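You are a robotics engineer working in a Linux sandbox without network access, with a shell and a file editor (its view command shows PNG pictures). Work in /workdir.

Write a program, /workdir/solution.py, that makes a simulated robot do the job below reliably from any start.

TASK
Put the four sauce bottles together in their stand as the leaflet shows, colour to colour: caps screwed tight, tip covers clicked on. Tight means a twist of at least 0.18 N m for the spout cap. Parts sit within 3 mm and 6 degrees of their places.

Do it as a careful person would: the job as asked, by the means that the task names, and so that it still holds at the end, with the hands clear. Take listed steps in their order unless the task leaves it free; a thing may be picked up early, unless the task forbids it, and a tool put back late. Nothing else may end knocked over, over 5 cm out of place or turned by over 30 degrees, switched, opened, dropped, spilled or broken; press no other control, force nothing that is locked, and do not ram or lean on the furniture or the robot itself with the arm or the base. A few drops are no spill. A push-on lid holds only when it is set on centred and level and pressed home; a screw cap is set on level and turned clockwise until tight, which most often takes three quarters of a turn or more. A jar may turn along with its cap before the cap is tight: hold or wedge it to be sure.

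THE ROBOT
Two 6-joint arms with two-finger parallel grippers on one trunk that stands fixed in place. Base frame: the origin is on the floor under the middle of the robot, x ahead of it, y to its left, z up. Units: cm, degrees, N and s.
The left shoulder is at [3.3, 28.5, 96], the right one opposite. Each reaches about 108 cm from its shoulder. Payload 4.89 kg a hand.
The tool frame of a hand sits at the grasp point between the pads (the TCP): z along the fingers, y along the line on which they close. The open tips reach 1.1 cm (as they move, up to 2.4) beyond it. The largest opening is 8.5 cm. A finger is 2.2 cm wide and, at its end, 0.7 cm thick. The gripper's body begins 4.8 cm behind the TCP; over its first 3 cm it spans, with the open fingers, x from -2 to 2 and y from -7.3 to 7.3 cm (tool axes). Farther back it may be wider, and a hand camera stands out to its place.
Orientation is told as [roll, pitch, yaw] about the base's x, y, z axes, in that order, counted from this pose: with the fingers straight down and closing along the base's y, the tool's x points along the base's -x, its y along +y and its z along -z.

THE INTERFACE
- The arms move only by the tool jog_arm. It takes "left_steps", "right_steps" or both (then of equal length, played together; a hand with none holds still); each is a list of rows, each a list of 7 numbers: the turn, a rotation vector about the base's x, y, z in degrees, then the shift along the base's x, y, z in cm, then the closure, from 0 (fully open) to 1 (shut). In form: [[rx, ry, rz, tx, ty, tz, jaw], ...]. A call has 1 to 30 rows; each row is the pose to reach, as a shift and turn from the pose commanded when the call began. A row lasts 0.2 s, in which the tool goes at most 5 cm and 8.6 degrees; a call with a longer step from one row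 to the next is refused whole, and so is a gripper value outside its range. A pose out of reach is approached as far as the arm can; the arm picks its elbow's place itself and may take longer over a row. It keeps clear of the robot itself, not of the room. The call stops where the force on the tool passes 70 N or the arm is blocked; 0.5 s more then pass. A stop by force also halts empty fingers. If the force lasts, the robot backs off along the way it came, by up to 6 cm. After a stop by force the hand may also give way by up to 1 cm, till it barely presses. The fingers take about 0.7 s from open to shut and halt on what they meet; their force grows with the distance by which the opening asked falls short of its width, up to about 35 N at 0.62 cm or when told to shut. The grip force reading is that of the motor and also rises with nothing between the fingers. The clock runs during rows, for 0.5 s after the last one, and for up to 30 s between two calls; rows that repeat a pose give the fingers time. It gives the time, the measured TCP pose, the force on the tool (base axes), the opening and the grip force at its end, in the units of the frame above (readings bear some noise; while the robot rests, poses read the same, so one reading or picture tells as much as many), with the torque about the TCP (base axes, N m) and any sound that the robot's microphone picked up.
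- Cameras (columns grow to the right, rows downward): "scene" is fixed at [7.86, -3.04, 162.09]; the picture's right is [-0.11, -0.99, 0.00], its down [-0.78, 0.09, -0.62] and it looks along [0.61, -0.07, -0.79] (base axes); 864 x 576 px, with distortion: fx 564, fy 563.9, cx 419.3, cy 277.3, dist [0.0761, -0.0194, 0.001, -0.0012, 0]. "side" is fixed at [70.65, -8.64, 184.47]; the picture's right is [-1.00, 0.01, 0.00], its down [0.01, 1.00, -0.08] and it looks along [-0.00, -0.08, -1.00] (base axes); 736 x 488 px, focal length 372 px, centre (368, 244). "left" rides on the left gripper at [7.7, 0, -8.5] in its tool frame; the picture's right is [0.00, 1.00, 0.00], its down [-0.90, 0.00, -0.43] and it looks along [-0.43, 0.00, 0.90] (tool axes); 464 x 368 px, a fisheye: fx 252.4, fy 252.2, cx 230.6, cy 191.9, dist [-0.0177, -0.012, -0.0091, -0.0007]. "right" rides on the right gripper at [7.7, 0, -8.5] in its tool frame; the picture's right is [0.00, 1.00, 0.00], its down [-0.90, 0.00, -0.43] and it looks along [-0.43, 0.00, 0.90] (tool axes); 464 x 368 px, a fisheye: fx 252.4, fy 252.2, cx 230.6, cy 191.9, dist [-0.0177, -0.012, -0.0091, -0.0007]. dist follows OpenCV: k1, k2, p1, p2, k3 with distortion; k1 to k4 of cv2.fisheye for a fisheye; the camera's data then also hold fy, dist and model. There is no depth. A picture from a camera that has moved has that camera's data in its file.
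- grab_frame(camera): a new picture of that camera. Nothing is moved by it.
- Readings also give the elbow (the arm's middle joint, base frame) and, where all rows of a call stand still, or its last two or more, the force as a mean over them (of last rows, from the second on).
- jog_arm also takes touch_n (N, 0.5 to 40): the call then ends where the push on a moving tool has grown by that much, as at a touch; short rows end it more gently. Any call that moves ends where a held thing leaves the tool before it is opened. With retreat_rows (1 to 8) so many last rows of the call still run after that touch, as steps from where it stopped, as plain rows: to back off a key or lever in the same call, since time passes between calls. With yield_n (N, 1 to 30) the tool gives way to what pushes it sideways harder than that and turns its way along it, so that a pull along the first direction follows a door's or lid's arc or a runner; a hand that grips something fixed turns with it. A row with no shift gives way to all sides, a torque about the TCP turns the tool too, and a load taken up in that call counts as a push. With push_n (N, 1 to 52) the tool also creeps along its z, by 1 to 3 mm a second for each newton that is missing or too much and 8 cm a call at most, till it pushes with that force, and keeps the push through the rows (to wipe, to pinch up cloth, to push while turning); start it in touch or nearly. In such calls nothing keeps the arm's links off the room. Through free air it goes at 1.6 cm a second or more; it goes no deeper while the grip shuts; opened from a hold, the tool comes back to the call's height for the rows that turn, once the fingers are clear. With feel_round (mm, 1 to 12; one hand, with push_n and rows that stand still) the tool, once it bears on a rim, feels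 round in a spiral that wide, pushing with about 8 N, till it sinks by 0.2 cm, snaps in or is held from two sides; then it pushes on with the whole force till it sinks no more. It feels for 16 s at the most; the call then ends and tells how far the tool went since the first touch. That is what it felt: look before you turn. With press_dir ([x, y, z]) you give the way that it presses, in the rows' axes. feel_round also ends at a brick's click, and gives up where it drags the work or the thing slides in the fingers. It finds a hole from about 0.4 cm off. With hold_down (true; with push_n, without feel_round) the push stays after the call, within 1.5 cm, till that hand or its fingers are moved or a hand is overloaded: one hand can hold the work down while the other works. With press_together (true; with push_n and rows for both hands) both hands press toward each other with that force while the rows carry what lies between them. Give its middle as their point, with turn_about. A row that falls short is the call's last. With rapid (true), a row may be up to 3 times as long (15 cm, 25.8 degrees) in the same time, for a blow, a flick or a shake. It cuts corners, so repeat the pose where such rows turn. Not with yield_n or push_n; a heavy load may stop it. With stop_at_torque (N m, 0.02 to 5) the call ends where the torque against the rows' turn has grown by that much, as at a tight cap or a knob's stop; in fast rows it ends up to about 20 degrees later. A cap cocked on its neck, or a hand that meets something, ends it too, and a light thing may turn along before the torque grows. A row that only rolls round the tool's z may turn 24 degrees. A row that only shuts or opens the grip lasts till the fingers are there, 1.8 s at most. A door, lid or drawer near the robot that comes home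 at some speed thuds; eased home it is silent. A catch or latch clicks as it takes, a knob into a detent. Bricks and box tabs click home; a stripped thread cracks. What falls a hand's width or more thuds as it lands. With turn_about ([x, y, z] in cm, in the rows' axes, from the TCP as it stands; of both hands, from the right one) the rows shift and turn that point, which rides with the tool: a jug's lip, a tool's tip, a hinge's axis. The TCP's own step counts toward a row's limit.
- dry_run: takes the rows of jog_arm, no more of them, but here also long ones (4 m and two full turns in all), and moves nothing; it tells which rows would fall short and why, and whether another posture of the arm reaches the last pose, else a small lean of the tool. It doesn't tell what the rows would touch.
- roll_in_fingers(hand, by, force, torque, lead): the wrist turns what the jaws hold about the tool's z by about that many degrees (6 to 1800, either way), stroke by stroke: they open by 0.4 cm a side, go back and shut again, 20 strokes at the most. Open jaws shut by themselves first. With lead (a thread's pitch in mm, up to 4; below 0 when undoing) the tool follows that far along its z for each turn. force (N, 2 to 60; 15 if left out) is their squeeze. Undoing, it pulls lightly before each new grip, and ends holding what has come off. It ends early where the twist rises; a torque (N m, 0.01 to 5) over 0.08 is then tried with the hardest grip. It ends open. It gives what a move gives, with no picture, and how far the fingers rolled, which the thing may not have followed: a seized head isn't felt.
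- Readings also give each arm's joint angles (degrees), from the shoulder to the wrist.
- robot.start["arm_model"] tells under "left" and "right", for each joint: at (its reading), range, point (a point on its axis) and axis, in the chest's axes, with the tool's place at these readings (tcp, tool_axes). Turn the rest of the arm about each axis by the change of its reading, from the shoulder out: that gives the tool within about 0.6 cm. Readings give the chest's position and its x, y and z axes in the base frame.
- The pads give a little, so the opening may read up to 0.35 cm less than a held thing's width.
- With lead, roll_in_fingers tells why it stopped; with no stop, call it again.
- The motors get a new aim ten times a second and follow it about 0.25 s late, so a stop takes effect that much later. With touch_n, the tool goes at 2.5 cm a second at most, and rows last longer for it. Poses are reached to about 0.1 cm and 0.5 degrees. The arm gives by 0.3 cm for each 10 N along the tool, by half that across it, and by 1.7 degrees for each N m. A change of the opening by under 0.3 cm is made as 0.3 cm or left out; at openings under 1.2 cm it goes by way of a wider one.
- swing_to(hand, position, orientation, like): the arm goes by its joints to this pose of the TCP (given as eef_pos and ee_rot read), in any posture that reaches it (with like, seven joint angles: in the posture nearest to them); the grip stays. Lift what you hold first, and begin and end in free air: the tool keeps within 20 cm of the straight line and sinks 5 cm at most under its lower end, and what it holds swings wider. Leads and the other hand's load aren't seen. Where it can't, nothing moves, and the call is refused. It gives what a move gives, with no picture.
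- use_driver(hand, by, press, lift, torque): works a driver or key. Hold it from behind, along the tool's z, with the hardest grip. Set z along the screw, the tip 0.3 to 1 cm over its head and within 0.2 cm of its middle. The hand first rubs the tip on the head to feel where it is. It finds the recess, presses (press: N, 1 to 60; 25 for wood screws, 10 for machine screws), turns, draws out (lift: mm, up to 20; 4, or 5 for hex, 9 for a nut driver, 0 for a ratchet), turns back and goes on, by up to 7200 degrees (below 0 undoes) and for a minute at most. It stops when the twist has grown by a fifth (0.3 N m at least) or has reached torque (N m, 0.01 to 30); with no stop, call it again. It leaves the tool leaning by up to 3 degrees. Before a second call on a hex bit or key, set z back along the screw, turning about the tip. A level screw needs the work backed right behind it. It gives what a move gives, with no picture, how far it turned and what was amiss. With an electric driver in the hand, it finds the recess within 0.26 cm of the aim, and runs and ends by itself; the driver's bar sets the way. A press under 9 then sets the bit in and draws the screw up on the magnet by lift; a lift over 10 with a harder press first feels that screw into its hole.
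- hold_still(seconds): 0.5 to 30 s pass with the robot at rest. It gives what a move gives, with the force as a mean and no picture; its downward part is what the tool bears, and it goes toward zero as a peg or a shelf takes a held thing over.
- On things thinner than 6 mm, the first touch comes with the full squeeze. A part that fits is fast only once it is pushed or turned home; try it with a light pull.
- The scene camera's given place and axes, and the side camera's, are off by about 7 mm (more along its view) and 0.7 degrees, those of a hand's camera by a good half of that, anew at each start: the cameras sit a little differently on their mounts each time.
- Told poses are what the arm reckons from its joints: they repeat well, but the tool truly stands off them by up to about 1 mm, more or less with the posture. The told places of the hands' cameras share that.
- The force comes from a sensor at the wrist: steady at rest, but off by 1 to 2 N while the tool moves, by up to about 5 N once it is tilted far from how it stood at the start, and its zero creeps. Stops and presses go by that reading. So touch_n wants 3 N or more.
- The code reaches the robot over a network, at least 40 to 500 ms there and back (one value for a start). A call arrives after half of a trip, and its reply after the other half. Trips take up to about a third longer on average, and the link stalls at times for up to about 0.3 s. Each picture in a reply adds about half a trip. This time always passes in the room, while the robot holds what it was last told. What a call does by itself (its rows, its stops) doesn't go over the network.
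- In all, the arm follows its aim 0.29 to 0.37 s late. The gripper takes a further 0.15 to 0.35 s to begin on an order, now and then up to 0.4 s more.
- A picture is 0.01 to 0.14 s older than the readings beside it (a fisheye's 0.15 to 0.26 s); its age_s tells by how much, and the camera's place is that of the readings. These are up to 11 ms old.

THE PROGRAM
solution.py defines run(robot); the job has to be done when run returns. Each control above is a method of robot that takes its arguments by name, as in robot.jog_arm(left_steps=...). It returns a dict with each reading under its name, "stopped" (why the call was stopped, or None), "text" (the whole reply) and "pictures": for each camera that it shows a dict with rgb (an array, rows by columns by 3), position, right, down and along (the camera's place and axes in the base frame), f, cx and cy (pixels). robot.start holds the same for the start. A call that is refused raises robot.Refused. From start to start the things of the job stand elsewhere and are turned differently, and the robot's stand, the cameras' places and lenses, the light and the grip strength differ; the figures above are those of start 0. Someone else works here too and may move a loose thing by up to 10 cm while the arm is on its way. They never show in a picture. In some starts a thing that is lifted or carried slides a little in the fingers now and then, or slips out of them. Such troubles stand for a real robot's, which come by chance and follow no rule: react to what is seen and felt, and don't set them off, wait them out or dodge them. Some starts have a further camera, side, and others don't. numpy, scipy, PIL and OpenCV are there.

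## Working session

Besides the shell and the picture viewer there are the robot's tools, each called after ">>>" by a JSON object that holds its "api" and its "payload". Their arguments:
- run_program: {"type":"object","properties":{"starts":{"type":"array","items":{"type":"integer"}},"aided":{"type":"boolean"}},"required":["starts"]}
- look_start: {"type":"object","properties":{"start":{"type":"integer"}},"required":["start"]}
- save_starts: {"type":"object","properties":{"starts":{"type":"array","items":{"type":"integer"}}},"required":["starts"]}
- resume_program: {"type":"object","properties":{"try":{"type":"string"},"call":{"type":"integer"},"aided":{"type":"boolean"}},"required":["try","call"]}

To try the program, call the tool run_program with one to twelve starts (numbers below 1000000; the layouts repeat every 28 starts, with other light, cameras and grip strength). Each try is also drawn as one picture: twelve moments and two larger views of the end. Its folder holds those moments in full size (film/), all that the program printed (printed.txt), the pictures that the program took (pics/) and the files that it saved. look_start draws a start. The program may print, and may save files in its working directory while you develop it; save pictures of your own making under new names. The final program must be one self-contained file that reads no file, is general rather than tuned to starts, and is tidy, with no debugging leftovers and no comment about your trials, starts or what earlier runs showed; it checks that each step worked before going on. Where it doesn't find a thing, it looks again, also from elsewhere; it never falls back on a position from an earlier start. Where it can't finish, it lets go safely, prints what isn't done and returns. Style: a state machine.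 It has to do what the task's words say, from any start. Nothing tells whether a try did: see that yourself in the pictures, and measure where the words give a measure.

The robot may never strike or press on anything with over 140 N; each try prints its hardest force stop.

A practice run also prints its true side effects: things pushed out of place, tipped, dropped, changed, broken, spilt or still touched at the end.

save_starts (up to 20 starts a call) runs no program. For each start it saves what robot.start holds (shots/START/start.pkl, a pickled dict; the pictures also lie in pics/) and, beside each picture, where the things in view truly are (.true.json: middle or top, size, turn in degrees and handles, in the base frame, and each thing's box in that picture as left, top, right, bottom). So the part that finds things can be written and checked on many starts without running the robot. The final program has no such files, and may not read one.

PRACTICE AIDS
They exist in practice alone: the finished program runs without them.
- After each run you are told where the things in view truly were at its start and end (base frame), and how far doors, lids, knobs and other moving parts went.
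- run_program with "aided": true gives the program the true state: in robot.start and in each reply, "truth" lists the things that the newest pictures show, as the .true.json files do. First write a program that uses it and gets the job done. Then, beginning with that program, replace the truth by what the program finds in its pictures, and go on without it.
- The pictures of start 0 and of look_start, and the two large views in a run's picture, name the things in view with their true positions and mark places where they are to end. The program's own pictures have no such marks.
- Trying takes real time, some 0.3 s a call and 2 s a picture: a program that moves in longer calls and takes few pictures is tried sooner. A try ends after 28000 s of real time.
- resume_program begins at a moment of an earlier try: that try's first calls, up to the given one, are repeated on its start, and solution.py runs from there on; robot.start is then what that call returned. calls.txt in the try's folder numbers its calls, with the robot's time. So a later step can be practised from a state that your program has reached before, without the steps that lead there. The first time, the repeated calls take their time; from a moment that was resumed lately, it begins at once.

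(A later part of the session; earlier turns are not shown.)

```bash
cd /workdir/dev; cat src/3_*; cat src/4_*
```

```text
# ------------------------------------------------------------------------------------ vision

# Straight stretches of the fully open gripper's outline (tool frame, the side y > 0), and how
# many points are taken along each.
GRIPPER_EDGES = (
    ((0.92, 4.33, 0.83), (0.94, 4.90, 0.86), 3), ((-1.13, 4.26, 1.03), (0.87, 4.25, 1.03), 5),
    ((-1.16, 4.26, -2.58), (-1.18, 4.26, 0.72), 7), ((0.68, 5.52, -0.95), (0.79, 5.50, -2.64), 4),
    ((0.73, 6.09, -3.25), (0.80, 6.52, -3.49), 3), ((1.17, 7.28, -4.47), (1.16, 7.10, -6.00), 6),
    ((1.14, 0.71, -4.98), (1.15, 1.26, -4.99), 4), ((1.08, 1.55, -5.17), (1.02, 1.56, -5.35), 2),
)
HUES = {"red": (-20, 10), "brown": (10, 35), "yellow": (35, 70), "green": (100, 162), "teal": (162, 200),
        "blue": (200, 235)}
WIDEST_VIEW = 56.0

Blob = namedtuple("Blob", "ray solid_angle border wholeness")


def sample(image, pixels):
    return map_coordinates(image, [pixels[..., 1], pixels[..., 0]], order=1, mode="nearest")


def morph(mask, operation, size):
    return cv2.morphologyEx(mask.astype(np.uint8), operation, np.ones((size, size), np.uint8)) > 0


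def borders(mask):
    return [line[:, 0] for line in cv2.findContours(mask.astype(np.uint8), cv2.RETR_EXTERNAL, cv2.CHAIN_APPROX_NONE)[0]]


def steepest(layers, spots, outward, reach):
    """Near each spot, along its outward direction: the place of the steepest edge, and that edge's step."""
    steps = span(reach, 0.25)
    profile = np.dstack([sample(layer, spots[:, None] + steps[:, None] * outward[:, None]) for layer in layers])
    rise, steps = profile[:, 6:] - profile[:, :-6], steps[3:-3]
    rise = norm(rise) if len(layers) > 1 else rise[..., 0]
    weight = np.maximum(rise - rise.max(1, keepdims=True) / 2, 0) * (np.abs(steps - steps[rise.argmax(1), None]) < 2)
    return spots + outward * (weight @ steps / (weight.sum(1) + 1e-9))[:, None], rise.max(1)


class Lens:
    """The fisheye of a hand camera, and how it truly sits on its mount."""

    def __init__(self, picture):
        self.focal = np.array([picture["f"], picture.get("fy", picture["f"])])
        self.centre = np.array([picture["cx"], picture["cy"]])
        self.bend = picture["dist"]
        self.size = np.array(picture["rgb"].shape[1::-1])
        self.mount = np.zeros(6)
        self.white = np.ones(3, np.float32)
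        pixels = np.dstack(np.meshgrid(*map(np.arange, self.size)))
        self.field = self.rays(pixels)[..., 2] > cos(radians(WIDEST_VIEW))
        self.field[[0, -1]] = self.field[:, [0, -1]] = False

    def stretch(self, angle):
        return angle * (1 + sum(k * angle ** (2 * n + 2) for n, k in enumerate(self.bend)))

    def rays(self, pixels):
        offset, angles = (pixels - self.centre) / self.focal, np.linspace(0, 1.35, 400)
        angle = np.interp(norm(offset), self.stretch(angles), angles)[..., None]
        return np.concatenate([unit(offset) * np.sin(angle), np.cos(angle)], -1)

    def project(self, points):
        """Pixels of points in the camera's own frame."""
        radius = norm(points[..., :2]) + 1e-9
        angle = np.minimum(np.arctan2(radius, points[..., 2]), 1.35)
        return self.centre + self.focal * points[..., :2] * (self.stretch(angle) / radius)[..., None]

    def project_tool(self, points, mount=None):
        """Pixels of points in the tool frame."""
        mount = self.mount if mount is None else mount
        return self.project(((points - CAMERA_PLACE) @ CAMERA_AXES - mount[:3]) @ turn(mount[3:]))

    def calibrate(self, pictures):
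        """Find the mount from the open gripper's outline, and the colour cast from grey things."""
        pixels = np.concatenate([p["rgb"][20:230:3, 60:400:3].reshape(-1, 3) for p in pictures]).astype(float)
        brightest = pixels.max(1)
        grey = pixels[(pixels.min(1) > 0.78 * brightest) & (brightest > 80) & (brightest < 240)]
        self.white = np.median(grey / grey.mean(1, keepdims=True), 0).astype(np.float32)

        image = np.max([p["rgb"].mean(-1) for p in pictures], 0)
        points, ways = [], []
        for (start, end, count), side in product(GRIPPER_EDGES, (1, -1)):
            start, end = np.multiply(start, [1, side, 1]), np.multiply(end, [1, side, 1])
            points += [start + (end - start) * (n + 0.5) / count for n in range(count)]
            ways += [(end - start) * side] * count
        points = np.array(points)
        tangents = unit(self.project_tool(points + 1e-3 * np.array(ways)) - self.project_tool(points))
        outward = tangents[:, ::-1] * [1, -1]

        def contrast(mount):
            spots = self.project_tool(points, mount)
            return (sample(image, spots + 3 * outward) - sample(image, spots - 3 * outward)).mean()

        mount = max(grid(span(1, 0.1), span(1, 0.1), span(1.2, 0.3), [0], [0], [0]), key=contrast)
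        for reach in (6, 4, 3):
            edges, steps = steepest([image], self.project_tool(points, mount), outward, reach)
            clear = (steps > 12) & (edges[:, 1] < self.size[1] - 4)

            def errors(trial):
                return np.r_[((self.project_tool(points, trial) - edges) * outward).sum(1)[clear], trial[3:] * 0.8]

            mount = least_squares(errors, mount, loss="soft_l1", f_scale=0.4).x
        self.mount = mount

    def gripper_mask(self, opening):
        """The pixels that the hand's own fingers and palm cover."""
        inner, tip = opening / 2, reach_of_tips(opening)
        pad = grid([-1.1, 0, 1.1], [inner, inner + 0.7], [tip - 0.1, tip - 2, tip - 4])
        backing = grid([-1.0, 1.0], [inner + 0.7, inner + 1.35], [tip - 0.6, tip - 2, tip - 4])
        links = np.vstack([grid([-1.9, 1.9], [inner + 0.2, inner + 1.5, inner + 3.2], [tip - 4.1]),
                           grid([-1.9, 1.9], [1.0, 4.0, 7.2], [-8.0])])
        palm = grid([-1.5, 1.5], [-3.2, -1.6, 0], [-4.8, -7.5])
        mask = np.zeros(self.size[::-1], np.uint8)
        for corners, side in product((pad, backing, links, palm), (1, -1)):
            hull = cv2.convexHull(self.project_tool(corners * [1, side, 1]).round().astype(np.int32))
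            cv2.fillConvexPoly(mask, hull, 1)
        return morph(mask, cv2.MORPH_DILATE, 3)


class View:
    """A hand camera's picture, with its pixels sorted by colour."""

    def __init__(self, picture, lens, opening):
        told = Rotation.from_matrix(np.array([picture["right"], picture["down"], picture["along"]]).T).as_matrix()
        self.lens = lens
        self.origin = picture["position"] + told @ lens.mount[:3]
        self.axes = told @ turn(lens.mount[3:])
        self.open = lens.field & ~lens.gripper_mask(opening)
        self.rgb = cv2.GaussianBlur(picture["rgb"].astype(np.float32), (0, 0), 0.6) / lens.white
        hue, saturation, value = cv2.split(cv2.cvtColor(self.rgb, cv2.COLOR_RGB2HSV))
        hue = (hue + 30) % 360 - 30
        self.layers = np.sqrt(np.moveaxis(self.rgb, -1, 0))
        self.light = np.log(self.rgb[..., 1:].mean(-1) + 12)
        self.chroma = saturation * value / 100
        self.tints, self.colours, self.known_blobs = {}, {}, {}
        for name, (low, high) in HUES.items():
            self.tints[name] = (hue >= low) & (hue < high) & self.open & (saturation > 0.11)
            tinted = self.tints[name] & (saturation > 0.16) & (self.chroma > 0.04)
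            strong = morph(tinted & (saturation > 0.3) & (self.chroma > 0.09), cv2.MORPH_OPEN, 2)
            self.colours[name] = morph(strong, cv2.MORPH_DILATE, 5) & tinted

    def project(self, points):
        return self.lens.project((points - self.origin) @ self.axes)

    def rays(self, pixels):
        return self.lens.rays(pixels) @ self.axes.T

    def under(self, mask, pixels):
        pixels = np.clip(pixels.round().astype(int), 0, self.lens.size - 1)
        return mask[pixels[..., 1], pixels[..., 0]]

    def shows(self, points, colour=None):
        """Whether points lie in the open part of the picture, and on a colour if one is given."""
        return self.under(self.colours[colour] if colour else self.open, self.project(points))

    def scale(self, point):
        """Centimetres per pixel at a point."""
        return norm(point - self.origin) / self.lens.focal[0]

    def on_level(self, rays, z):
        return self.origin + rays * ((z - self.origin[2]) / np.minimum(rays[..., 2], -0.05))[..., None]

    def blobs(self, colour):
        if colour not in self.known_blobs:
            mask = morph(morph(self.colours[colour], cv2.MORPH_CLOSE, 3), cv2.MORPH_OPEN, 3)
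            self.known_blobs[colour] = [self.blob(border) for border in borders(mask)]
        return self.known_blobs[colour]

    def blob(self, border, reach=3):
        """The blob whose border runs along the steepest edges close to a closed line of pixels."""
        free = self.under(self.open, border[:, None] + grid([-1, 0, 1], [-1, 0, 1])).all(1)
        outward = unit(np.roll(border, -2, 0) - np.roll(border, 2, 0))[:, ::-1] * [-1, 1]
        border = steepest(self.layers, border + 0.3 * outward, outward, reach)[0]
        moments = cv2.moments(border.astype(np.float32))
        middle = np.array([moments["m10"], moments["m01"]]) / max(moments["m00"], 1e-6)
        return Blob(self.rays(middle), moments["m00"] / self.lens.focal.prod(), self.rays(border[free]), free.mean())

    def silhouette(self, part):
        """The pixels that a part would cover."""
        mask = np.zeros(self.open.shape, np.uint8)
        circles = self.project(part.circles(part.shape.outline, 24)).round().astype(np.int32)
        for pair in zip(circles, circles[1:]):
            cv2.fillConvexPoly(mask, cv2.convexHull(np.vstack(pair)), 1)
        return mask


# ------------------------------------------------------------- finding things by their edges

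def edge(start, end, step, count=24):
    """A pattern of point pairs along a line: the first of each is brighter and lies a step off it."""
    points = np.linspace(start, end, count)
    return np.array([points + step, points - step])


def ring(bright, dark, count=32):
    """A pattern of point pairs on two circles."""
    ways = np.array([heading(360 * n / count) for n in range(count)])
    return np.array([ways * bright, ways * dark])


def contrast(views, pairs, layer="light", limit=9.0):
    """The mean step between the paired points of patterns (..., 2, count, 3)."""
    total = seen = 0
    for view in views:
        pixels = view.project(pairs)
        shown = view.under(view.open, pixels).all(-2)
        values = sample(getattr(view, layer), pixels)
        total = total + (np.clip(values[..., 0, :] - values[..., 1, :], -limit, limit) * shown).sum(-1)
        seen = seen + shown.sum(-1)
    return total / np.maximum(seen, 0.6 * pairs.shape[-2])


def search(pattern, score, frame, ranges, rounds=2):
    """The frame, shifted and turned within ranges of (half, step) for u, v and yaw, where a pattern scores best."""
    halves, steps = np.array(ranges, float).T
    best = np.zeros(3)
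    for _ in range(rounds + 1):
        trials = best + grid(*map(span, halves, steps))
        shape = (-1,) + (1,) * (pattern.ndim - 1)
        flat = (pattern[..., 0] + 1j * pattern[..., 1]) * np.exp(1j * np.radians(trials[:, 2])).reshape(shape)
        flat += (trials[:, 0] + 1j * trials[:, 1]).reshape(shape)
        scores = score(frame.point(np.stack(np.broadcast_arrays(flat.real, flat.imag, pattern[..., 2]), -1)))
        best = trials[scores.argmax()]
        halves, steps = np.minimum(halves, steps), steps / 3
    return Frame(frame.point([*best[:2], 0]), frame.yaw + best[2]), scores.max()


FIXED = (0, 1)
LABEL_UPWARD = np.array([0, sin(radians(LABEL_LEAN)), cos(radians(LABEL_LEAN))])
LABEL_SPOTS = STAND_LABELS[:, None] + np.array([[u, 0, 0] + LABEL_UPWARD * w
                                                 for u in np.linspace(-2.8, 2.8, 5) for w in (-0.6, 0.6)])


def label_cover(views, spots):
    """For the spots (..., 4, count, 3) of the stand's labels: how well each colour covers each label."""
    cover = []
    for colour in SAUCES:
        shares = [view.under(view.tints[colour], view.project(spots)).mean(-1) for view in views]
        cover.append(np.sort(shares, 0)[-2:].mean(0))
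    return np.stack(cover, -1)


def find_stand(views, order=None):
    """The stand's frame and the order of its colours, from the row of labels; None if it is not in view."""
    orders = np.array([[SAUCES.index(name) for name in order]] if order else list(permutations(range(4))))
    pitch, guesses = STAND_LABELS[1, 0] - STAND_LABELS[0, 0], []
    for view in views:
        spots = [(colour, view.on_level(blob.ray, TABLE_TOP + STAND_LABELS[0, 2]))
                 for colour in SAUCES for blob in view.blobs(colour)]
        for (first, a), (second, b) in combinations(spots, 2):
            if first != second and abs(norm(a - b) - pitch) < 1.0:
                yaw = azimuth_of(b - a if np.cross(b - a, a)[2] > 0 else a - b)
                between = Frame(at_height((a + b) / 2, TABLE_TOP), yaw)
                guesses += [Frame(between.point([n * pitch, -STAND_LABELS[0, 1], 0]), yaw) for n in (-1, 0, 1)]
    if not guesses:
        return None

    def score(spots):
        return label_cover(views, spots)[..., range(4), orders].mean(-1).max(-1)

    guess = guesses[score(np.array([frame.point(LABEL_SPOTS) for frame in guesses])).argmax()]
    stand = search(LABEL_SPOTS, score, guess, [(0.9, 0.3), (0.9, 0.3), (4, 2)], rounds=0)[0]
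    cover = label_cover(views, stand.point(LABEL_SPOTS))[range(4), orders]
    best = cover.sum(1).argmax()
    if (np.sort(cover[best])[:2] < (0 if order else 0.35, 0.55)).any():
        return None
    return refine_stand(views, stand), [SAUCES[n] for n in orders[best]]


def refine_stand(views, stand):
    """The stand's frame, to a fraction of a pixel, from the borders of its labels."""
    gap = 1.3 * min(view.scale(stand.origin) for view in views)
    borders = []
    for label, side in product(STAND_LABELS, (1, -1)):
        long_side = label + side * LABEL_HALF[1] * LABEL_UPWARD + [[-2.8, 0, 0], [2.8, 0, 0]]
        short_side = label + [side * LABEL_HALF[0], 0, 0] + np.outer((-0.5, 0.5), LABEL_UPWARD)
        borders += [edge(*long_side, -side * gap * unit([0, 1, 0.4]), 5), edge(*short_side, [-side * gap, 0, 0], 3)]
    return search(np.concatenate(borders, 1), lambda pairs: contrast(views, pairs, "chroma"), stand,
                  [(3.0, 0.15), (0.6, 0.15), (1.5, 0.75)])[0]


def find_table(views, stand):
    """The table's frame, at its front left corner, and its width up to the wall."""
    def score(pairs):
        return contrast(views, pairs, limit=0.5)

    front = search(edge([-35, 0, 0], [35, 0, 0], [0, 0.5, 0]), score, Frame(stand.point([0, -22, 0]), stand.yaw),
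                   [FIXED, (14, 0.5), (30, 1.0)], rounds=1)[0]
    table = search(edge([0, 2, 0], [0, 45, 0], [0.5, 0, 0]), score, Frame(front.point([-44, 0, 0]), front.yaw),
                   [(16, 0.4), FIXED, FIXED], rounds=1)[0]
    seam = np.concatenate([edge([side, 1, 0], [side, 60, 0], [side, 0, 0], 60) for side in (0.6, -0.6)], 1)
    wall = search(seam, lambda pairs: contrast(views, pairs, limit=0.1), Frame(table.point([97, 0, 0]), table.yaw),
                  [(7, 0.25), FIXED, FIXED], rounds=1)[0]
    return table, table.local(wall.origin)[0]


def find_leaflet(views, table, width):
    """The frame at the middle of the leaflet's lower edge."""
    def score(pairs):
        return contrast(views, pairs, limit=0.25)

    half, upward = LEAFLET_WIDTH / 2, np.array([0, sin(radians(LEAFLET_LEAN)), cos(radians(LEAFLET_LEAN))])
    foot = edge([-15, 0, 0], [15, 0, 0], [0, 0.35, 0], 20)
    sides = [edge([side * half, 0, 0] + upward, [side * half, 0, 0] + 10 * upward, [-side * 0.35, 0, 0], 8)
             for side in (1, -1)]
    leaflet = Frame(table.point([width / 2 - 4, 47, 0]), table.yaw)
    leaflet = search(foot, score, leaflet, [FIXED, (11, 0.35), (21, 1.5)], rounds=1)[0]
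    return search(np.concatenate([foot] + sides, 1), score, leaflet, [(16, 0.35), FIXED, FIXED], rounds=1)[0]


MAP_STEP = 0.2


def table_map(room, z):
    """A lattice of points over the table, as rows and columns."""
    columns, rows = np.meshgrid(np.arange(0, room.table_width, MAP_STEP), np.arange(0, TABLE_DEPTH, MAP_STEP))
    return room.table.point(np.dstack([columns, rows, np.full_like(rows, z - TABLE_TOP)]))


def find_trays(views, room):
    spots = table_map(room, TRAY_RIM)
    teal = sum(view.shows(spots, "teal").astype(int) for view in views)
    seen = sum(view.shows(spots).astype(int) for view in views)
    mask = morph(teal > 0.5 * seen, cv2.MORPH_OPEN, 5).astype(np.uint8)
    trays = []
    for contour in cv2.findContours(mask, cv2.RETR_EXTERNAL, cv2.CHAIN_APPROX_SIMPLE)[0]:
        middle, size, yaw = cv2.minAreaRect(contour)
        if min(size) * MAP_STEP > 12:
            frame = Frame(room.table.point([*np.multiply(middle, MAP_STEP), 0]), room.table.yaw + yaw)
            trays.append((frame, np.multiply(size, MAP_STEP / 2)))
    return trays


def ring_map(view, spots, bright, dark):
    """For each spot of a lattice: how much brighter than a dark circle the bright circles are, all round."""
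    pixels = view.project(spots)
    light, reach = sample(view.light, pixels), round(max(*bright, dark) / MAP_STEP) + 1
    steps = []
    for radius in bright:
        for sector in np.split(ring(radius, dark, 36), 6, axis=1):
            kernel = np.zeros((2 * reach + 1, 2 * reach + 1), np.float32)
            for circle, sign in zip((sector[..., :2] / MAP_STEP).round().astype(int) + reach, (1, -1)):
                np.add.at(kernel, tuple(circle.T), sign / len(circle))
            steps.append(cv2.filter2D(light, -1, kernel))
    shown = morph(view.under(view.open, pixels), cv2.MORPH_ERODE, 2 * reach - 3)
    return np.sort(steps, 0)[1] * shown


def peaks(scores, spots, least, apart):
    """The spots with the highest scores, best first."""
    found, scores = [], scores.copy()
    while scores.max() > least and len(found) < 25:
        found.append(spots[np.unravel_index(scores.argmax(), scores.shape)])
        scores[norm(spots - found[-1]) < apart] = 0
    return found


def find_seals(views, room):
    """Dark rings that lie on the ribs, the trays or the table."""
    found = []
    for floor in (RIB_TOP, TABLE_TOP + 0.3):
        spots = table_map(room, floor + SEAL_CORD)
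        scores = np.sort([ring_map(view, spots, (1.2, 2.9), SEAL_RADIUS) for view in views], 0)[-2:].mean(0)
        for spot in peaks(scores * (room.to_stand(spots) > 1.5), spots, 0.17, 3.5):
            if all(norm(spot - seal.middle) > 3.5 for seal in found):
                found.append(Part("seal", "black", spot))
    return found


def bottle_wall(view, foot, heights):
    """Pixels of the side of a standing bottle that faces a camera, a row for each height; None if not in view."""
    facing = unit((view.origin - foot) * FLAT)
    rim = np.array([foot + BOTTLE_RADIUS * facing @ turn(UP * angle) for angle in span(56, 14)])
    pixels = view.project(np.array([rim + UP * height for height in heights]))
    steep = angle_between(view.origin - foot - UP * LABEL_BAND[1], UP) < 10
    return None if steep or not view.under(view.open, pixels).all() else pixels


def label_evidence(views, foot):
    """How much darker than its body the label of a bottle that stands here is, and how well each colour covers it."""
    steps, covers = [], [np.zeros(4)]
    for view in views:
        pixels = bottle_wall(view, foot, (LABEL_BAND[0] + 0.8, LABEL_BAND[1] - 0.8, 3.0, 4.2, 11.0))
        if pixels is not None:
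            pale = np.log(sample(view.rgb.min(-1), pixels) + 12).mean(1)
            steps.append(np.clip(min(pale[2:4].mean(), pale[4]) - pale[:2].mean(), 0, 0.4))
            covers.append([view.under(view.colours[colour], pixels[:2]).mean() for colour in SAUCES])
    return sum(steps) / max(len(steps), 2), np.sort(covers, 0)[-2:].mean(0)


def find_bottles(views, room):
    """Bottles that stand outside the stand: a dark mouth in a white ring, with a label below."""
    feet = table_map(room, TABLE_TOP)
    feet[..., 2] = room.floor_under(feet)
    rings = np.array([ring_map(view, feet + UP * BOTTLE_HEIGHT, (NECK_RADIUS,), 1.15) for view in views])
    scores = rings.clip(0, 0.3).sum(0) / np.maximum((rings != 0).sum(0), 2.5) * (room.to_stand(feet) > 2)
    likely = []
    for foot in peaks(scores, feet, 0.04, 2.5):
        step, cover = label_evidence(views, foot)
        likely.append((scores[norm(feet - foot) == 0][0] * step * 10 * (cover + 0.1), foot))
    if not likely:
        return []
    fitness = np.array([fitness for fitness, _ in likely])
    return [Part("bottle", SAUCES[colour], likely[n][1] + UP * BOTTLE_HEIGHT / 2)
            for n, colour in zip(*linear_sum_assignment(np.sqrt(fitness), maximize=True)) if fitness[n, colour] > 0.02]
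```

```bash
cd /workdir/dev; cat src/5_*; cat harness.py use.sh build.sh m.py t.sh sub.py; cat lay.py
```

```text
# ----------------------------------------------------------- finding things by their colours

# For each kind: the tilts at which it comes to rest (with a cost for the rare ones), the height of the
# middle of its outline over its base, and the least and the most area of that outline.
RESTS = {"bottle": {0: 0, 90: 0}, "valve": {0: 0, 143: 3, 180: 6}, "cap": {0: 0, 90: 0, 121: 0},
         "cover": {90: 0, 0: 0, 180: 0.5}}
BULK = {"bottle": 7.7, "valve": 0.7, "cap": 1.8, "head": 2.3, "cover": 0.9}
AREAS = {"bottle": (12.0, 27.0), "valve": (3.5, 14.0), "cap": (9.0, 25.0), "cover": (1.2, 4.5)}
LEAST_COVERAGE = {"bottle": 0.0, "valve": 0.88, "cap": 0.7}
LYING_HEIGHT = {"bottle": 3.8, "valve": 0.8, "cap": 2.0, "cover": 0.7}

Fit = namedtuple("Fit", "part cost error")
LOOSEST_FIT = 1.8  # the mean distance in pixels between a part's outline and its edges in the picture
UNLIKELY = 6.0  # the cost of taking it that a part leans on a rim, or has slid in the fingers


def sightings(view, room, kind, colour):
    """Spots where a picture shows a blob of a part's colour and size that no known tall thing explains."""
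    spots = []
    for blob in view.blobs(colour):
        spot = view.on_level(blob.ray, TABLE_TOP + LYING_HEIGHT[kind])
        spot = view.on_level(blob.ray, room.floor_under(spot) + LYING_HEIGHT[kind])
        least, most = AREAS[kind]
        if (least < blob.solid_angle * norm(spot - view.origin) ** 2 < most and blob.wholeness > 0.75
                and room.inside_table(spot) > 0 and not room.hides(view.origin, spot)):
            spots.append(spot)
    return spots


def find_parts(views, room, kind, colour, count):
    """Up to count loose parts of a kind and colour, the ones that are seen best."""
    spots = [(spot, 1 / view.scale(spot)) for view in views for spot in sightings(view, room, kind, colour)]
    found = []
    while spots and len(found) < count:
        places, weights = map(np.array, zip(*spots))
        near = norm(places[:, None] - places) < 1.5
        group = near[(near @ weights).argmax()]
        spot = np.average(places[group], 0, weights[group])
        spots = [entry for entry in spots if norm(entry[0] - spot) > 2.5]
        if not any(other.colour == colour and other.distance(spot[None])[0] < 0.3 for other in room.parts):
            fit = fit_resting(Part(kind, colour, spot), spot, views, room)
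            if fit and fit.error < 1.2:
                found.append(fit.part)
    return found


def outlines(part, spot, views):
    """For each picture that shows a part's colour about a spot: the rays along the border of that colour."""
    sights = []
    reach = (3.4 if part.kind == "bottle" else hypot(part.shape.radius, part.shape.height - BULK[part.kind])) + 0.8
    for view in views:
        way, distance = unit(spot - view.origin), norm(spot - view.origin)
        blobs = [blob for blob in view.blobs(part.colour) if len(blob.border) > 8
                 and (norm(blob.border - way) * distance < reach).mean() > 0.3]
        if blobs:
            blob = max(blobs, key=lambda blob: blob.solid_angle)
            rays = blob.border[norm(blob.border - way) * distance < reach]
            sights.append((view, rays[::len(rays) // 60 + 1]))
    return sights


def adjust(part, sights, expectation, inner_weight=1.0):
    """Shift and tilt a part until its outline runs along the rays, within what is expected of it."""
    first, second = across(part.axis)

    def trial(change):
        return part.moved(part.middle + change[:3], part.axis + change[3] * first + change[4] * second)

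    def misses(candidate):
        pixels = [candidate.miss(view.origin, rays) / view.scale(part.middle) for view, rays in sights]
        return [np.maximum(miss, miss * inner_weight) for miss in pixels]

    def errors(change):
        candidate = trial(change - 1)
        weighted = [np.sign(miss) * np.sqrt(np.log1p(2 * miss ** 2) * 25 / max(len(miss), 25))
                    for miss in misses(candidate)]
        return np.concatenate(weighted + [expectation(candidate)])

    result = least_squares(errors, np.ones(5), diff_step=3e-3, max_nfev=20, ftol=1e-3,
                           x_scale=[1, 1, 1, 0.4, 0.4])
    fitted = trial(result.x - 1)
    return Fit(fitted, result.cost, np.minimum(np.abs(np.concatenate(misses(fitted))), 4).mean())


def snap(part, views, expectation):
    """Fit a part to the edges next to its outline; None if the outline is not in view."""
    fit = None
    for reach in (4, 3):
        edges = [(view, view.blob(border, reach).border) for view in views for border in borders(view.silhouette(part))]
        edges = [(view, rays[::len(rays) // 80 + 1]) for view, rays in edges if len(rays) > 8]
        if edges:
            fit = adjust(part, edges, expectation)
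            part = fit.part
    return fit


def match(part, sights, expectation):
    """Fit a part to the border of its colour, which gloss and shade may eat into, and then to the edges next to it."""
    rough = adjust(part, sights, expectation, inner_weight=0.4)
    fine = part.kind != "bottle" and snap(rough.part, [view for view, _ in sights], expectation) or rough
    return Fit(fine.part, fine.cost + rough.cost, max(fine.error, rough.error))


def close_to(part, shift, tilt, axes=np.eye(3), cost=0.0):
    """The expectation that a part keeps its pose, give or take shifts and tilts along some axes."""
    return lambda candidate: np.r_[(candidate.middle - part.middle) @ axes / shift,
                                   (candidate.axis - part.axis) @ axes / np.radians(tilt), sqrt(2 * cost)]


def coverage(part, views):
    """The share of a part's silhouette that shows its colour."""
    inside = [view.tints[part.colour][(view.silhouette(part) > 0) & view.open] for view in views]
    return sum(pixels.sum() for pixels in inside) / max(sum(map(len, inside)), 1)


def confirm(part, views, expectation):
    """A part whose colour runs into that of other things, by its edges alone; None if they do not fit."""
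    fit = snap(part, views, expectation)
    return fit.part if fit and fit.error < LOOSEST_FIT and coverage(fit.part, views) > 0.45 else None


def doubt(part, views):
    """A cost for a pose that the outline cannot tell from another: a valve shows a dark slit only on its top."""
    cost = 0.0
    for view in views:
        pixel = view.scale(part.top)
        if part.kind == "valve" and pixel < 0.085 and angle_between(view.origin - part.top, part.axis) < 60:
            blur = 0.12 / pixel
            smooth = cv2.GaussianBlur(view.light, (0, 0), blur)
            xx, yy, xy = (cv2.Sobel(smooth, -1, *orders) for orders in ((2, 0), (0, 2), (1, 1)))
            dip = ((xx + yy) / 2 - np.hypot((xx - yy) / 2, xy)) * 25 * blur ** 2
            near_top = view.project(part.top) + grid(span(0.3, 0.05), span(0.3, 0.05)) / pixel
            cost += 4 * (1.7 - min(sample(dip, near_top).max(), 4))
    return cost


def fit_resting(part, spot, views, room):
    """The pose of a part that rests on the table or a tray about a spot; None if no picture shows it."""
    views = sorted((view for view in views if view.shows(spot) and not room.hides(view.origin, spot, [part])),
                   key=lambda view: view.scale(spot))[:3]
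    sights = outlines(part, spot, views)
    if not sights:
        return None
    floor, fits = room.floor_under(spot), []
    centres = (spot, sights[0][0].on_level(sights[0][1].mean(0), floor + LYING_HEIGHT[part.kind]))
    for tilt, rarity in RESTS[part.kind].items():
        def at_rest(candidate, tilt=radians(tilt), rarity=rarity):
            axis = sin(tilt) * unit(candidate.axis * FLAT) + cos(tilt) * UP
            return np.r_[(candidate.lowest - floor) / 0.05, (candidate.axis - axis) / 0.02, sqrt(2 * rarity)]

        guesses = []
        for centre, azimuth in product(centres, range(0, 360, 20) if tilt % 180 else (0,)):
            axis = sin(radians(tilt)) * heading(azimuth) + cos(radians(tilt)) * UP
            middle = centre + axis * (part.shape.height / 2 - BULK[part.kind])
            guesses.append(part.moved(middle, axis).resting_on(floor))
        guesses.sort(key=lambda guess: sum(np.abs(guess.miss(view.origin, rays)).mean() for view, rays in sights))
        fits.append(match(guesses[0], sights, at_rest))
        first = fits[-1].part
        if tilt == 90:
            fits.append(match(first.moved(first.middle, -first.axis), sights, at_rest))
        elif tilt % 180:
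            fits.append(match(next(guess for guess in guesses if guess.axis * FLAT @ first.axis < 0), sights, at_rest))

    def cost(fit):
        return fit.cost + doubt(fit.part, views)

    fits = sorted((fit._replace(part=fit.part.resting_on(floor)) for fit in fits), key=cost)
    if part.kind != "bottle" and room.to_steps(fits[0].part.middle) < part.shape.size:
        fits += [match(fit.part, sights, close_to(fit.part, (1.0, 1.0, 0.3), 15.0, cost=UNLIKELY)) for fit in fits]
    return min(fits, key=cost)


def fit_expected(part, views, *expectations):
    """The pose of a part that meets one of some expectations best; None if no picture shows it about there."""
    sights = outlines(part, part.point(BULK[part.kind]), views)
    if not sights:
        return None
    fit = min((match(part, sights, expectation) for expectation in expectations), key=lambda fit: fit.cost)
    return fit.part if fit.error < LOOSEST_FIT else None


# Circular edges, each (radius, 1 if it is brighter outside else -1).
MOUTH_EDGES = ((MOUTH_RADIUS, 1),)
SEAL_EDGES = ((SEAL_RADIUS + SEAL_CORD, 1), (SEAL_RADIUS - SEAL_CORD, -1))
FLANGE_EDGES, FLANGE_HEIGHT = ((SHAPES["valve"].radius, -1),), 0.75


def fit_ring(views, centre, edges, reach, layer="light", limit=0.6):
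    """The centre of level circular edges, and their contrast."""
    gap = max(0.08, 1.2 * min(view.scale(centre) for view in views))
    pattern = np.concatenate([ring(radius + side * gap, radius - side * gap) for radius, side in edges], 1)
    frame, score = search(pattern, lambda pairs: contrast(views, pairs, layer, limit), Frame(centre, 0),
                          [(reach, gap), (reach, gap), FIXED])
    return frame.origin, score


def find_mouth(views, expected):
    """The middle of a standing bottle's mouth; None if it is not about where it is expected."""
    centre, score = fit_ring(views, expected, MOUTH_EDGES, 1.0)
    return centre if score > 0.1 else None


def find_flange(views, valve):
    """The middle of a fitted valve's flange; None if it is not about where it is expected."""
    centre, score = fit_ring(views, valve.point(FLANGE_HEIGHT), FLANGE_EDGES, 1.0, "chroma", 2.0)
    return centre if score > 0.15 else None


def refit(part, views, room):
    """A loose part as close pictures show it; None if it is not there."""
    if part.kind == "seal":
        centre, score = max((fit_ring(views, at_height(part.middle, floor + SEAL_CORD), SEAL_EDGES, 1.0)
                             for floor in (RIB_TOP, room.floor_under(part.middle))), key=lambda found: found[1])
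        return part.moved(centre) if score > 0.15 else None
    if part.kind == "bottle" and part.tilt < 10:
        mouth = find_mouth(views, part.top)
        return None if mouth is None else part.moved(at_height(mouth, part.middle[2]))
    if part.lowest > CUP_RIM:
        return fit_expected(part, views, close_to(part, 0.5, 12.0))
    fit = fit_resting(part, part.point(BULK[part.kind]), views, room)
    if fit and fit.error < LOOSEST_FIT:
        return fit.part
    return confirm(part, views, close_to(part, (0.2, 0.2, 0.05), (6.0, 6.0, 1.0)))


def refit_held(part, view, tool_axes):
    """A part between the pads, along which it may have slid and about whose line it may have turned."""
    if part.kind == "seal":
        centre, score = fit_ring([view], part.middle, SEAL_EDGES, 0.6)
        return part.moved(centre) if score > 0.1 else None
    sight = unit(part.middle - view.origin)
    steady = close_to(part, (0.12, 0.04, 0.02), (1.5, 0.7, 1.5),
                      np.array([np.cross(tool_axes[:, 1], sight), tool_axes[:, 1], sight]).T)
    slid = close_to(part, (0.3, 0.04, 0.7), (15.0, 0.7, 15.0), tool_axes, UNLIKELY)
    seen = fit_expected(part, [view], steady, slid)
    if part.kind == "cover":
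        return seen or confirm(part, [view], steady)
    return seen if seen and coverage(seen, [view]) >= LEAST_COVERAGE[part.kind] else None


def locate_fitted(part, view):
    """A point on the axis of a fitted part; None if it is not about where it is expected."""
    if part.kind == "bottle":
        return find_mouth([view], part.top)
    if part.kind == "seal":
        centre, score = fit_ring([view], part.middle, SEAL_EDGES, 0.4)
        return centre if score > 0.15 else None
    if part.kind == "valve":
        return find_flange([view], part)
    if part.kind == "cap":
        head = Part("head", part.colour, part.middle - UP * SEAL_CORD)
        seen = fit_expected(head, [view], close_to(head, (0.5, 0.5, 0.02), 0.3))
        return seen and seen.middle
    return part.middle if coverage(part, [view]) > 0.4 else None


def detect(views, room, kind, colour, count):
    """Up to count loose parts of a kind and colour that are not known yet."""
    if kind == "seal":
        found = find_seals(views, room)
    elif kind == "bottle":
        found = [bottle for bottle in find_bottles(views, room) if bottle.colour == colour]
    else:
        found = []
    found = [part for part in found if all(norm(part.middle - other.middle) > 3 for other in room.parts)]
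    return found[:count] if found or kind == "seal" else find_parts(views, room, kind, colour, count)
"""Development wrapper: logs calls, pictures and truth, saves the job at each step for resuming."""
import sys, os, pickle, time, traceback, glob
sys.path.insert(0,'/workdir/dev')
import numpy as np
import sol as S
np.set_printoptions(precision=2,suppress=True,linewidth=200)
class Proxy:
    def __init__(s,r,n=0):
        s.r=r; s.start=r.start; s.Refused=r.Refused; s.n=n; s.calls=open('trace.txt','w'); s.job=None; s.state=''; s.last=r.start; s.k=0; s.t0=time.time()
        os.makedirs('log',exist_ok=True)
    def jog_arm(s,**kw):
        s.k+=1
        if s.k>s.most or time.time()-s.t0>s.secs: raise Stop
        L=s.r.jog_arm(**kw); s.n+=1; s.last=L
        h='left' if 'left_steps' in kw else 'right'; rows=kw[h+'_steps']
        ex=[l for l in L['text'].split('\n') if l.startswith('heard')]
        print(s.n,s.state,h[0],len(rows),np.round(rows[-1],2),{k:(np.round(v,2) if k=='turn_about' else v) for k,v in kw.items() if 'steps' not in k},'->',L[h+'_eef_pos'],L[h+'_ee_rot'],'F',L[h+'_wrist_force'],'T',L[h+'_wrist_torque'],'w',L[h+'_opening'],L['stopped'] or '',ex or '','t',L['t'],file=s.calls,flush=True)
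        if (ex and 'snap' not in ex[0]) or 'held thing' in str(L['stopped']): print('   ',s.n,s.state,ex,L['stopped'])
        return L
    def grab_frame(s,camera):
        r=s.r.grab_frame(camera=camera); s.n+=1
        j=s.job; a=[a for a in j.arms if a.hand==camera][0]
        e=dict(tag=f'{s.n} {s.state} {j.sauce} {j.kind}',n=s.n,state=s.state,cam=camera,pic=r['pictures'][camera],truth=r.get('truth'),read={k:v for k,v in s.last.items() if k not in('pictures','text','truth')},kind=j.kind,sauce=j.sauce,part=j.part,held=a.held,room=j.room,mount=None if a.lens is None else (a.lens.mount,a.lens.white))
        pickle.dump(e,open(f'log/{s.n:04d}.pkl','wb')); print(s.n,s.state,'picture',camera,file=s.calls,flush=True)
        return r
STATES='survey next_step find_part search pick_up set_aside bring set_on let_go push_seal run_down click_on check_fit hold_bottle tighten recover finish give_up'.split()
class Stop(Exception): pass
def run(robot,resume=None,until=None,limit=None,verbose=True,most=1800,secs=4000,only=None):
    P=Proxy(robot); P.most=most; P.secs=secs; job=S.Job(P); P.job=job
    if resume:
        d=pickle.load(open(glob.glob(f'/workdir/runs/{resume[0]}*/log/job{resume[1]:04d}.pkl')[0],'rb')); P.n=resume[1]
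        job.room.__dict__.update(d['room'].__dict__); job.tight=d['tight']
        for a,(lens,op) in zip(job.arms,d['arms']): a.lens=lens; a.opening=op
    def wrap(name):
        f=getattr(S.Job,name)
        def g():
            P.state=name
            if name=='next_step':
                pickle.dump(dict(room=job.room,tight=job.tight,arms=[(a.lens,a.opening) for a in job.arms]),open(f'log/job{P.n:04d}.pkl','wb'))
            n=P.n; r=f(job)
            if name=='next_step':
                if verbose: print(f'[{P.n}] {job.sauce} {job.kind} t={P.last["t"]}',flush=True)
                if until and job.kind==until: raise Stop
            if name=='find_part' and job.grasp and verbose and r and r.__name__=='pick_up':
                g=job.grasp; print('   ',n,job.part.middle,'tilt %.0f az %.0f'%(job.part.tilt,S.azimuth_of(job.part.axis)),g.arm.hand,g.purpose,S.HOLDS[job.kind].index(g.hold),'lean %.0f'%g.pose.lean)
            if name=='survey' and only:
                def hard(x):
                    G=[S.plan_grasp(job.arms,p,x) for p in job.room.loose if p.colour==x and p.kind in('cap','cover')]
                    return max(g.cost if g else 99 for g in G)
                job.abandoned=set(sorted(S.SAUCES,key=hard)[:4-only])
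            if name=='search': print('   ',n,'search')
            if limit and sum(job.setbacks.values())>=limit: raise Stop
            return r
        g.__name__=name; setattr(job,name,g)
    for n in [n for n in dir(S.Job) if n in STATES or n in getattr(S,'MORE',())]: wrap(n)
    if resume: job.survey=job.next_step
    try: job.run()
    except Stop: print('stopped by harness')
    except Exception: traceback.print_exc(file=sys.stdout)
    print('calls',P.n,'t',P.last['t'],'cpu %.0f'%time.process_time(),'setbacks',sum(job.setbacks.values()))
#!/bin/bash
# use.sh 'keyword arguments of harness.run'
cd /workdir; dev/build.sh
cat > solution.py <<F
import sys; sys.path.insert(0,'/workdir/dev')
import harness
def run(robot): harness.run(robot,$1)
F
#!/bin/bash
cd /workdir; cat dev/src/[0-9]*.py > dev/sol.py
import sys,pickle,cv2,numpy as np,glob,os
sys.path.insert(0,'/workdir/dev'); import sol as S
np.set_printoptions(precision=2,suppress=True,linewidth=200)
def rundir(run): return sorted(glob.glob(f'/workdir/runs/{run}*'))[0]
def entries(run): return [pickle.load(open(f,'rb')) for f in sorted(glob.glob(rundir(run)+'/log/[0-9]*.pkl'))]
def entry(run,n): return pickle.load(open(rundir(run)+f'/log/{n:04d}.pkl','rb'))
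def pose(e):
    h=e['cam']; return S.Pose(np.array(e['read'][h+'_eef_pos']),S.Rotation.from_euler('xyz',e['read'][h+'_ee_rot'],degrees=True).as_matrix()@S.FINGERS_DOWN)
def view(e):
    l=S.Lens(e['pic'])
    if e['mount']: l.mount,l.white=e['mount']
    return S.View(e['pic'],l,e['read'][e['cam']+'_opening'])
def save(ims,cols,name='a'):
    ims=list(ims); H=max(i.shape[0] for i in ims); W=max(i.shape[1] for i in ims)
    ims=[np.pad(i,((0,H-i.shape[0]),(0,W-i.shape[1]),(0,0))) for i in ims]
    cols=min(cols,len(ims))
    while len(ims)%cols: ims.append(ims[0]*0)
    cv2.imwrite(f'/workdir/tmp/{name}.png',np.vstack([np.hstack(ims[r:r+cols]) for r in range(0,len(ims),cols)])[...,::-1])
def show(e,sc=1,parts=(),pts=None,centre=None,half=60,g=0.8):
    v=view(e); im=(255*(e['pic']['rgb']/255)**g).astype('u1'); o=np.zeros(2)
    if centre is not None:
        c=v.project(np.array(centre,float)).round().astype(int); c=np.clip(c,half,[464-half,368-half]); o=c-half; im=im[o[1]:o[1]+2*half,o[0]:o[0]+2*half]
    im=cv2.resize(im,None,fx=sc,fy=sc,interpolation=cv2.INTER_CUBIC)
    P=[]
    for p in parts:
        a,b=S.across(p.axis); t=np.radians(np.arange(0,360,10))[:,None]
        rings=[(r,h) for r,h in p.shape.outline if r>0] if p.kind!='seal' else [(1.8,.25),(2.3,.25)]
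        P+=[p.point(h)+r*(a*np.cos(t)+b*np.sin(t)) for r,h in rings]
    if pts is not None: P.append(np.reshape(pts,(-1,3)))
    if P:
        for q in (v.project(np.vstack(P))-o+0.5)*sc-0.5: cv2.circle(im,tuple(int(round(x)) for x in q),0 if sc<2 else 1,(255,0,255),-1)
    cv2.putText(im,e['tag'],(5,14),0,0.45,(0,255,0),1); return im
if __name__=='__main__':
    run=sys.argv[1]; sc=float(sys.argv[2]); cols=int(sys.argv[3]); ns=[int(x) for x in sys.argv[4:]]
    E=[entry(run,n) for n in ns] if ns else entries(run)
    save([show(e,sc) for e in E],cols)
#!/bin/bash
# t.sh run lo hi : short trace
awk -v a=$2 -v b=$3 '$1>=a && $1<=b' /workdir/runs/$1*/trace.txt | sed -E "s/'turn_about': array\(\[[^]]*\]\),? ?//; s/stopped in row/STOP/; s/\((left|right) hand\): the//; s/; the commanded pose.*one//; s/ +/ /g; s/\{\} //; s/ force on the tool changed by//" | cut -c1-${4:-200}
def sub(f,a,b):
    import glob
    f=glob.glob('/workdir/dev/src/%s*.py'%f)[0]
    s=open(f).read(); assert s.count(a)>=1,(f,a); open(f,'w').write(s.replace(a,b))
def between(f,a,b,new):
    import glob
    f=glob.glob('/workdir/dev/src/%s*.py'%f)[0]
    s=open(f).read(); i=s.index(a); j=s.index(b,i) if b else len(s); open(f,'w').write(s[:i]+new+s[j:])
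"lay.py [-s] starts: survey from logged pictures (-s: redo), check against truth, plan every part"
from m import *
import time
from collections import Counter
NAMES={'bottle':'bottle','seal':'neck seal','valve':'drip valve','cap':'spout cap','cover':'tip cover'}
class L:
    def __init__(s): s.reply={}; [s.set(h,S.PARKED[h],8.53) for h in S.HANDS]
    def set(s,h,pose,w): s.reply.update({h+'_eef_pos':pose.position,h+'_ee_rot':S.Rotation.from_matrix(pose.rotation@S.FINGERS_DOWN).as_euler('xyz',degrees=True),h+'_opening':w})
def survey_views(s):
    if s<38:
        sys.path.insert(0,'/workdir/tmp'); import t7
        vs,T,O=t7.views(s); return vs,T
    E=[pickle.load(open(f,'rb')) for f in sorted(glob.glob(f'/workdir/runs/03[12]_start{s}/log/[0-9]*.pkl'))]
    vs=[]
    for h in('left','right'):
        P=[e['pic'] for e in E if e['cam']==h]; l=S.Lens(P[0]); l.calibrate(P); vs+=[S.View(p,l,8.53) for p in P]
    T={(t['name'],tuple(t['centre'])):t for e in E for t in e['truth'] or []}
    return vs,list(T.values())
def room_of(s,redo=False):
    f=f'/workdir/tmp/lay{s}.pkl'
    if os.path.exists(f) and not redo: return pickle.load(open(f,'rb'))
    vs,T=survey_views(s); room=S.Room(); found=S.find_stand(vs)
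    room.table,room.table_width=S.find_table(vs,found[0]); room.leaflet=S.find_leaflet(vs,room.table,room.table_width)
    room.trays=S.find_trays(vs,room); room.stand,room.order=found
    for kind in S.SEATS:
        for c,n in Counter(S.colour_of(kind,x) for x in S.SAUCES).items(): room.loose+=S.detect(vs,room,kind,c,n)
    room.ribs=[S.Frame(S.at_height(p.middle,72),room.table.yaw) for p in room.loose if p.kind=='seal']
    pickle.dump((room,T),open(f,'wb')); return room,T
def arms_of(r):
    l=L(); arms=[S.Arm(l,h,r) for h in S.HANDS]; arms[0].other,arms[1].other=arms[1],arms[0]; return arms
def check(s,r,T):
    out=[]
    for t in T:
        k=[k for k,n in NAMES.items() if t['name'].endswith(n)]
        if not k: continue
        P=[p for p in r.loose if p.kind==k[0]]; p=min(P,key=lambda p:S.norm(p.middle-t['centre'])); d=S.norm(p.middle-t['centre'])
        if d>0.6 or abs(p.tilt-t['tilt'])>8: out.append(f"{t['name']} {t['centre']} tilt {t['tilt']}: d={d:.1f} tilt {p.tilt:.0f}")
    miss=[(k,c) for k in S.SEATS for c,n in Counter(S.colour_of(k,x) for x in S.SAUCES).items() if sum((p.kind,p.colour)==(k,c) for p in r.loose)<n]
    print(s,'truth',len(T),'missing',miss,'trays',len(r.trays),out,flush=True)
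def plan(s,r):
    r=pickle.loads(pickle.dumps(r)); r.failed_grasps=[]; arms=arms_of(r); out=[]
    for kind in S.SEATS:
        for sauce in r.order:
            P=[p for p in r.loose if p.kind==kind and p.colour==S.colour_of(kind,sauce)]
            if P:
                p=P[0]; txt=f"{sauce[0]}{kind} {S.norm((p.middle-S.ARM_BASE['right'])*S.FLAT):.0f}/{p.tilt:.0f}:"
                for n in range(4):
                    t=time.time(); g=S.plan_grasp(arms,p,sauce)
                    if not g: txt+='NONE'; break
                    txt+=f" {g.arm.hand[0]}{g.purpose}{S.HOLDS[kind].index(g.hold) if g.hold in S.HOLDS[kind] else ''}({g.pose.lean:.0f},c{g.cost:.0f}"+(f",{time.time()-t:.0f}s)" if time.time()-t>2 else ')')
                    if g.purpose=='fit': break
                    r.loose.remove(p)
                    if g.purpose=='push': p=p.moved(p.middle+g.way)
                    else: p=S.plan_drop(g.arm,g.held,g.hold,S.drop_rotation(g.pose.rotation,g.held,g.purpose),p,sauce,g.purpose=='move').part
                    r.loose.append(p)
                r.loose.remove(p)
                if not g or n>1+(kind=='cap') or 's)' in txt or any('move%d'%k in txt for k in range(1,7)) or '-v' in sys.argv: out.append(txt)
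            r.fitted[kind,sauce]=r.seat(kind,sauce)
        if kind=='cap': out+=[f'NO TIGHTEN {x}' for x in r.order if S.plan_tightening(arms,x) is None]
    print('    ',' | '.join(out),flush=True)
if __name__=='__main__':
    redo='-s' in sys.argv
    for s in [int(a) for a in sys.argv[1:] if a[0]!='-']:
        r,T=room_of(s,redo); check(s,r,T)
        if '-n' not in sys.argv: plan(s,r)
```

```bash
cd /workdir; ls runs | tail -15; for d in runs/042_*; do echo == $d; grep -v '^\[' $d/printed.txt | grep -v 'tilt\|is tight' | cut -c1-170 | head -14; done
```

```text
041_start58
041_start60
041_start61
041_start62
041_start63
041_start64
041_start65
042_start56
042_start58
042_start60
042_start61
042_start62
042_start63
042_start64
042_start65
== runs/042_start56
    106 push_seal [] stopped in row 4 (right hand): the held thing left the tool; the commanded pose is now the measured one
    159 bring ['heard: thud'] stopped in row 8 (right hand): the held thing left the tool; the commanded pose is now the measured one
Setback in bring: the black seal has slipped.
    162 search
Setback in find_part: there is no way to take the black seal.
Setback in find_part: there is no way to take the black seal.
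Setback in find_part: there is no way to take the black seal.
Setback in find_part: there is no way to take the black seal.
Setback in find_part: there is no way to take the black seal.
Setback in find_part: there is no way to take the black seal.
Setback in pick_up: the black seal has moved.
stopped by harness
calls 206 t 425.0 cpu 38 setbacks 8
== runs/042_start58
    70 bring ['heard: thud'] stopped in row 7 (right hand): the held thing left the tool; the commanded pose is now the measured one
Setback in bring: the red bottle has slipped.
    71 search
    83 bring ['heard: thud'] stopped in row 7 (right hand): the held thing left the tool; the commanded pose is now the measured one
Setback in bring: the red bottle has slipped.
    84 search
    180 pick_up [] stopped in row 4 (right hand): the held thing left the tool; the commanded pose is now the measured one
Setback in pick_up: the black seal has slipped.
    183 search
    200 pick_up ['heard: thud'] stopped in row 4 (right hand): the held thing left the tool; the commanded pose is now the measured one
Setback in pick_up: the black seal has slipped.
    203 search
Setback in find_part: there is no way to take the black seal.
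Setback in find_part: there is no way to take the black seal.
== runs/042_start60
    686 search
All four bottles are put together.
calls 735 t 1606.7 cpu 59 setbacks 0
== runs/042_start61
    170 push_seal [] stopped in row 4 (right hand): the held thing left the tool; the commanded pose is now the measured one
    198 bring ['heard: thud'] stopped in row 11 (right hand): the force on the tool passed its limit at 70 N (the readings are from after the stop); the commanded pose is
Setback in bring: the blue valve has slipped.
    199 recover ['heard: thud, thud'] None
Setback in search: the blue valve is nowhere to be seen.
Setback in search: the blue valve is nowhere to be seen.
Setback in search: the blue valve is nowhere to be seen.
Setback in search: the blue valve is nowhere to be seen.
Setback in search: the blue valve is nowhere to be seen.
Setback in search: the blue valve is nowhere to be seen.
Setback in search: the blue valve is nowhere to be seen.
stopped by harness
calls 467 t 998.8 cpu 36 setbacks 8
== runs/042_start62
All four bottles are put together.
calls 713 t 1663.0 cpu 53 setbacks 0
== runs/042_start63
    105 push_seal [] stopped in row 4 (right hand): the held thing left the tool; the commanded pose is now the measured one
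All four bottles are put together.
calls 724 t 1547.7 cpu 54 setbacks 0
== runs/042_start64
Setback in pick_up: there is no way to take the black seal.
Setback in bring: the brown cover is not seen between the fingers.
Setback in set_on: the red cover does not go into its seat.
All four bottles are put together.
calls 1088 t 2603.8 cpu 309 setbacks 3
== runs/042_start65
    174 push_seal [] stopped in row 4 (right hand): the held thing left the tool; the commanded pose is now the measured one
    197 push_seal [] stopped in row 4 (right hand): the held thing left the tool; the commanded pose is now the measured one
    354 set_aside [] stopped in row 4 (right hand): the held thing left the tool; the commanded pose is now the measured one
Setback in set_aside: the yellow cap has slipped.
    355 recover ['heard: thud'] None
Setback in search: the yellow cap is nowhere to be seen.
Setback in search: the yellow cap is nowhere to be seen.
Setback in search: the yellow cap is nowhere to be seen.
Setback in search: the yellow cap is nowhere to be seen.
Setback in search: the yellow cap is nowhere to be seen.
Setback in search: the yellow cap is nowhere to be seen.
Setback in search: the yellow cap is nowhere to be seen.
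stopped by harness
calls 756 t 1637.8 cpu 49 setbacks 8
```

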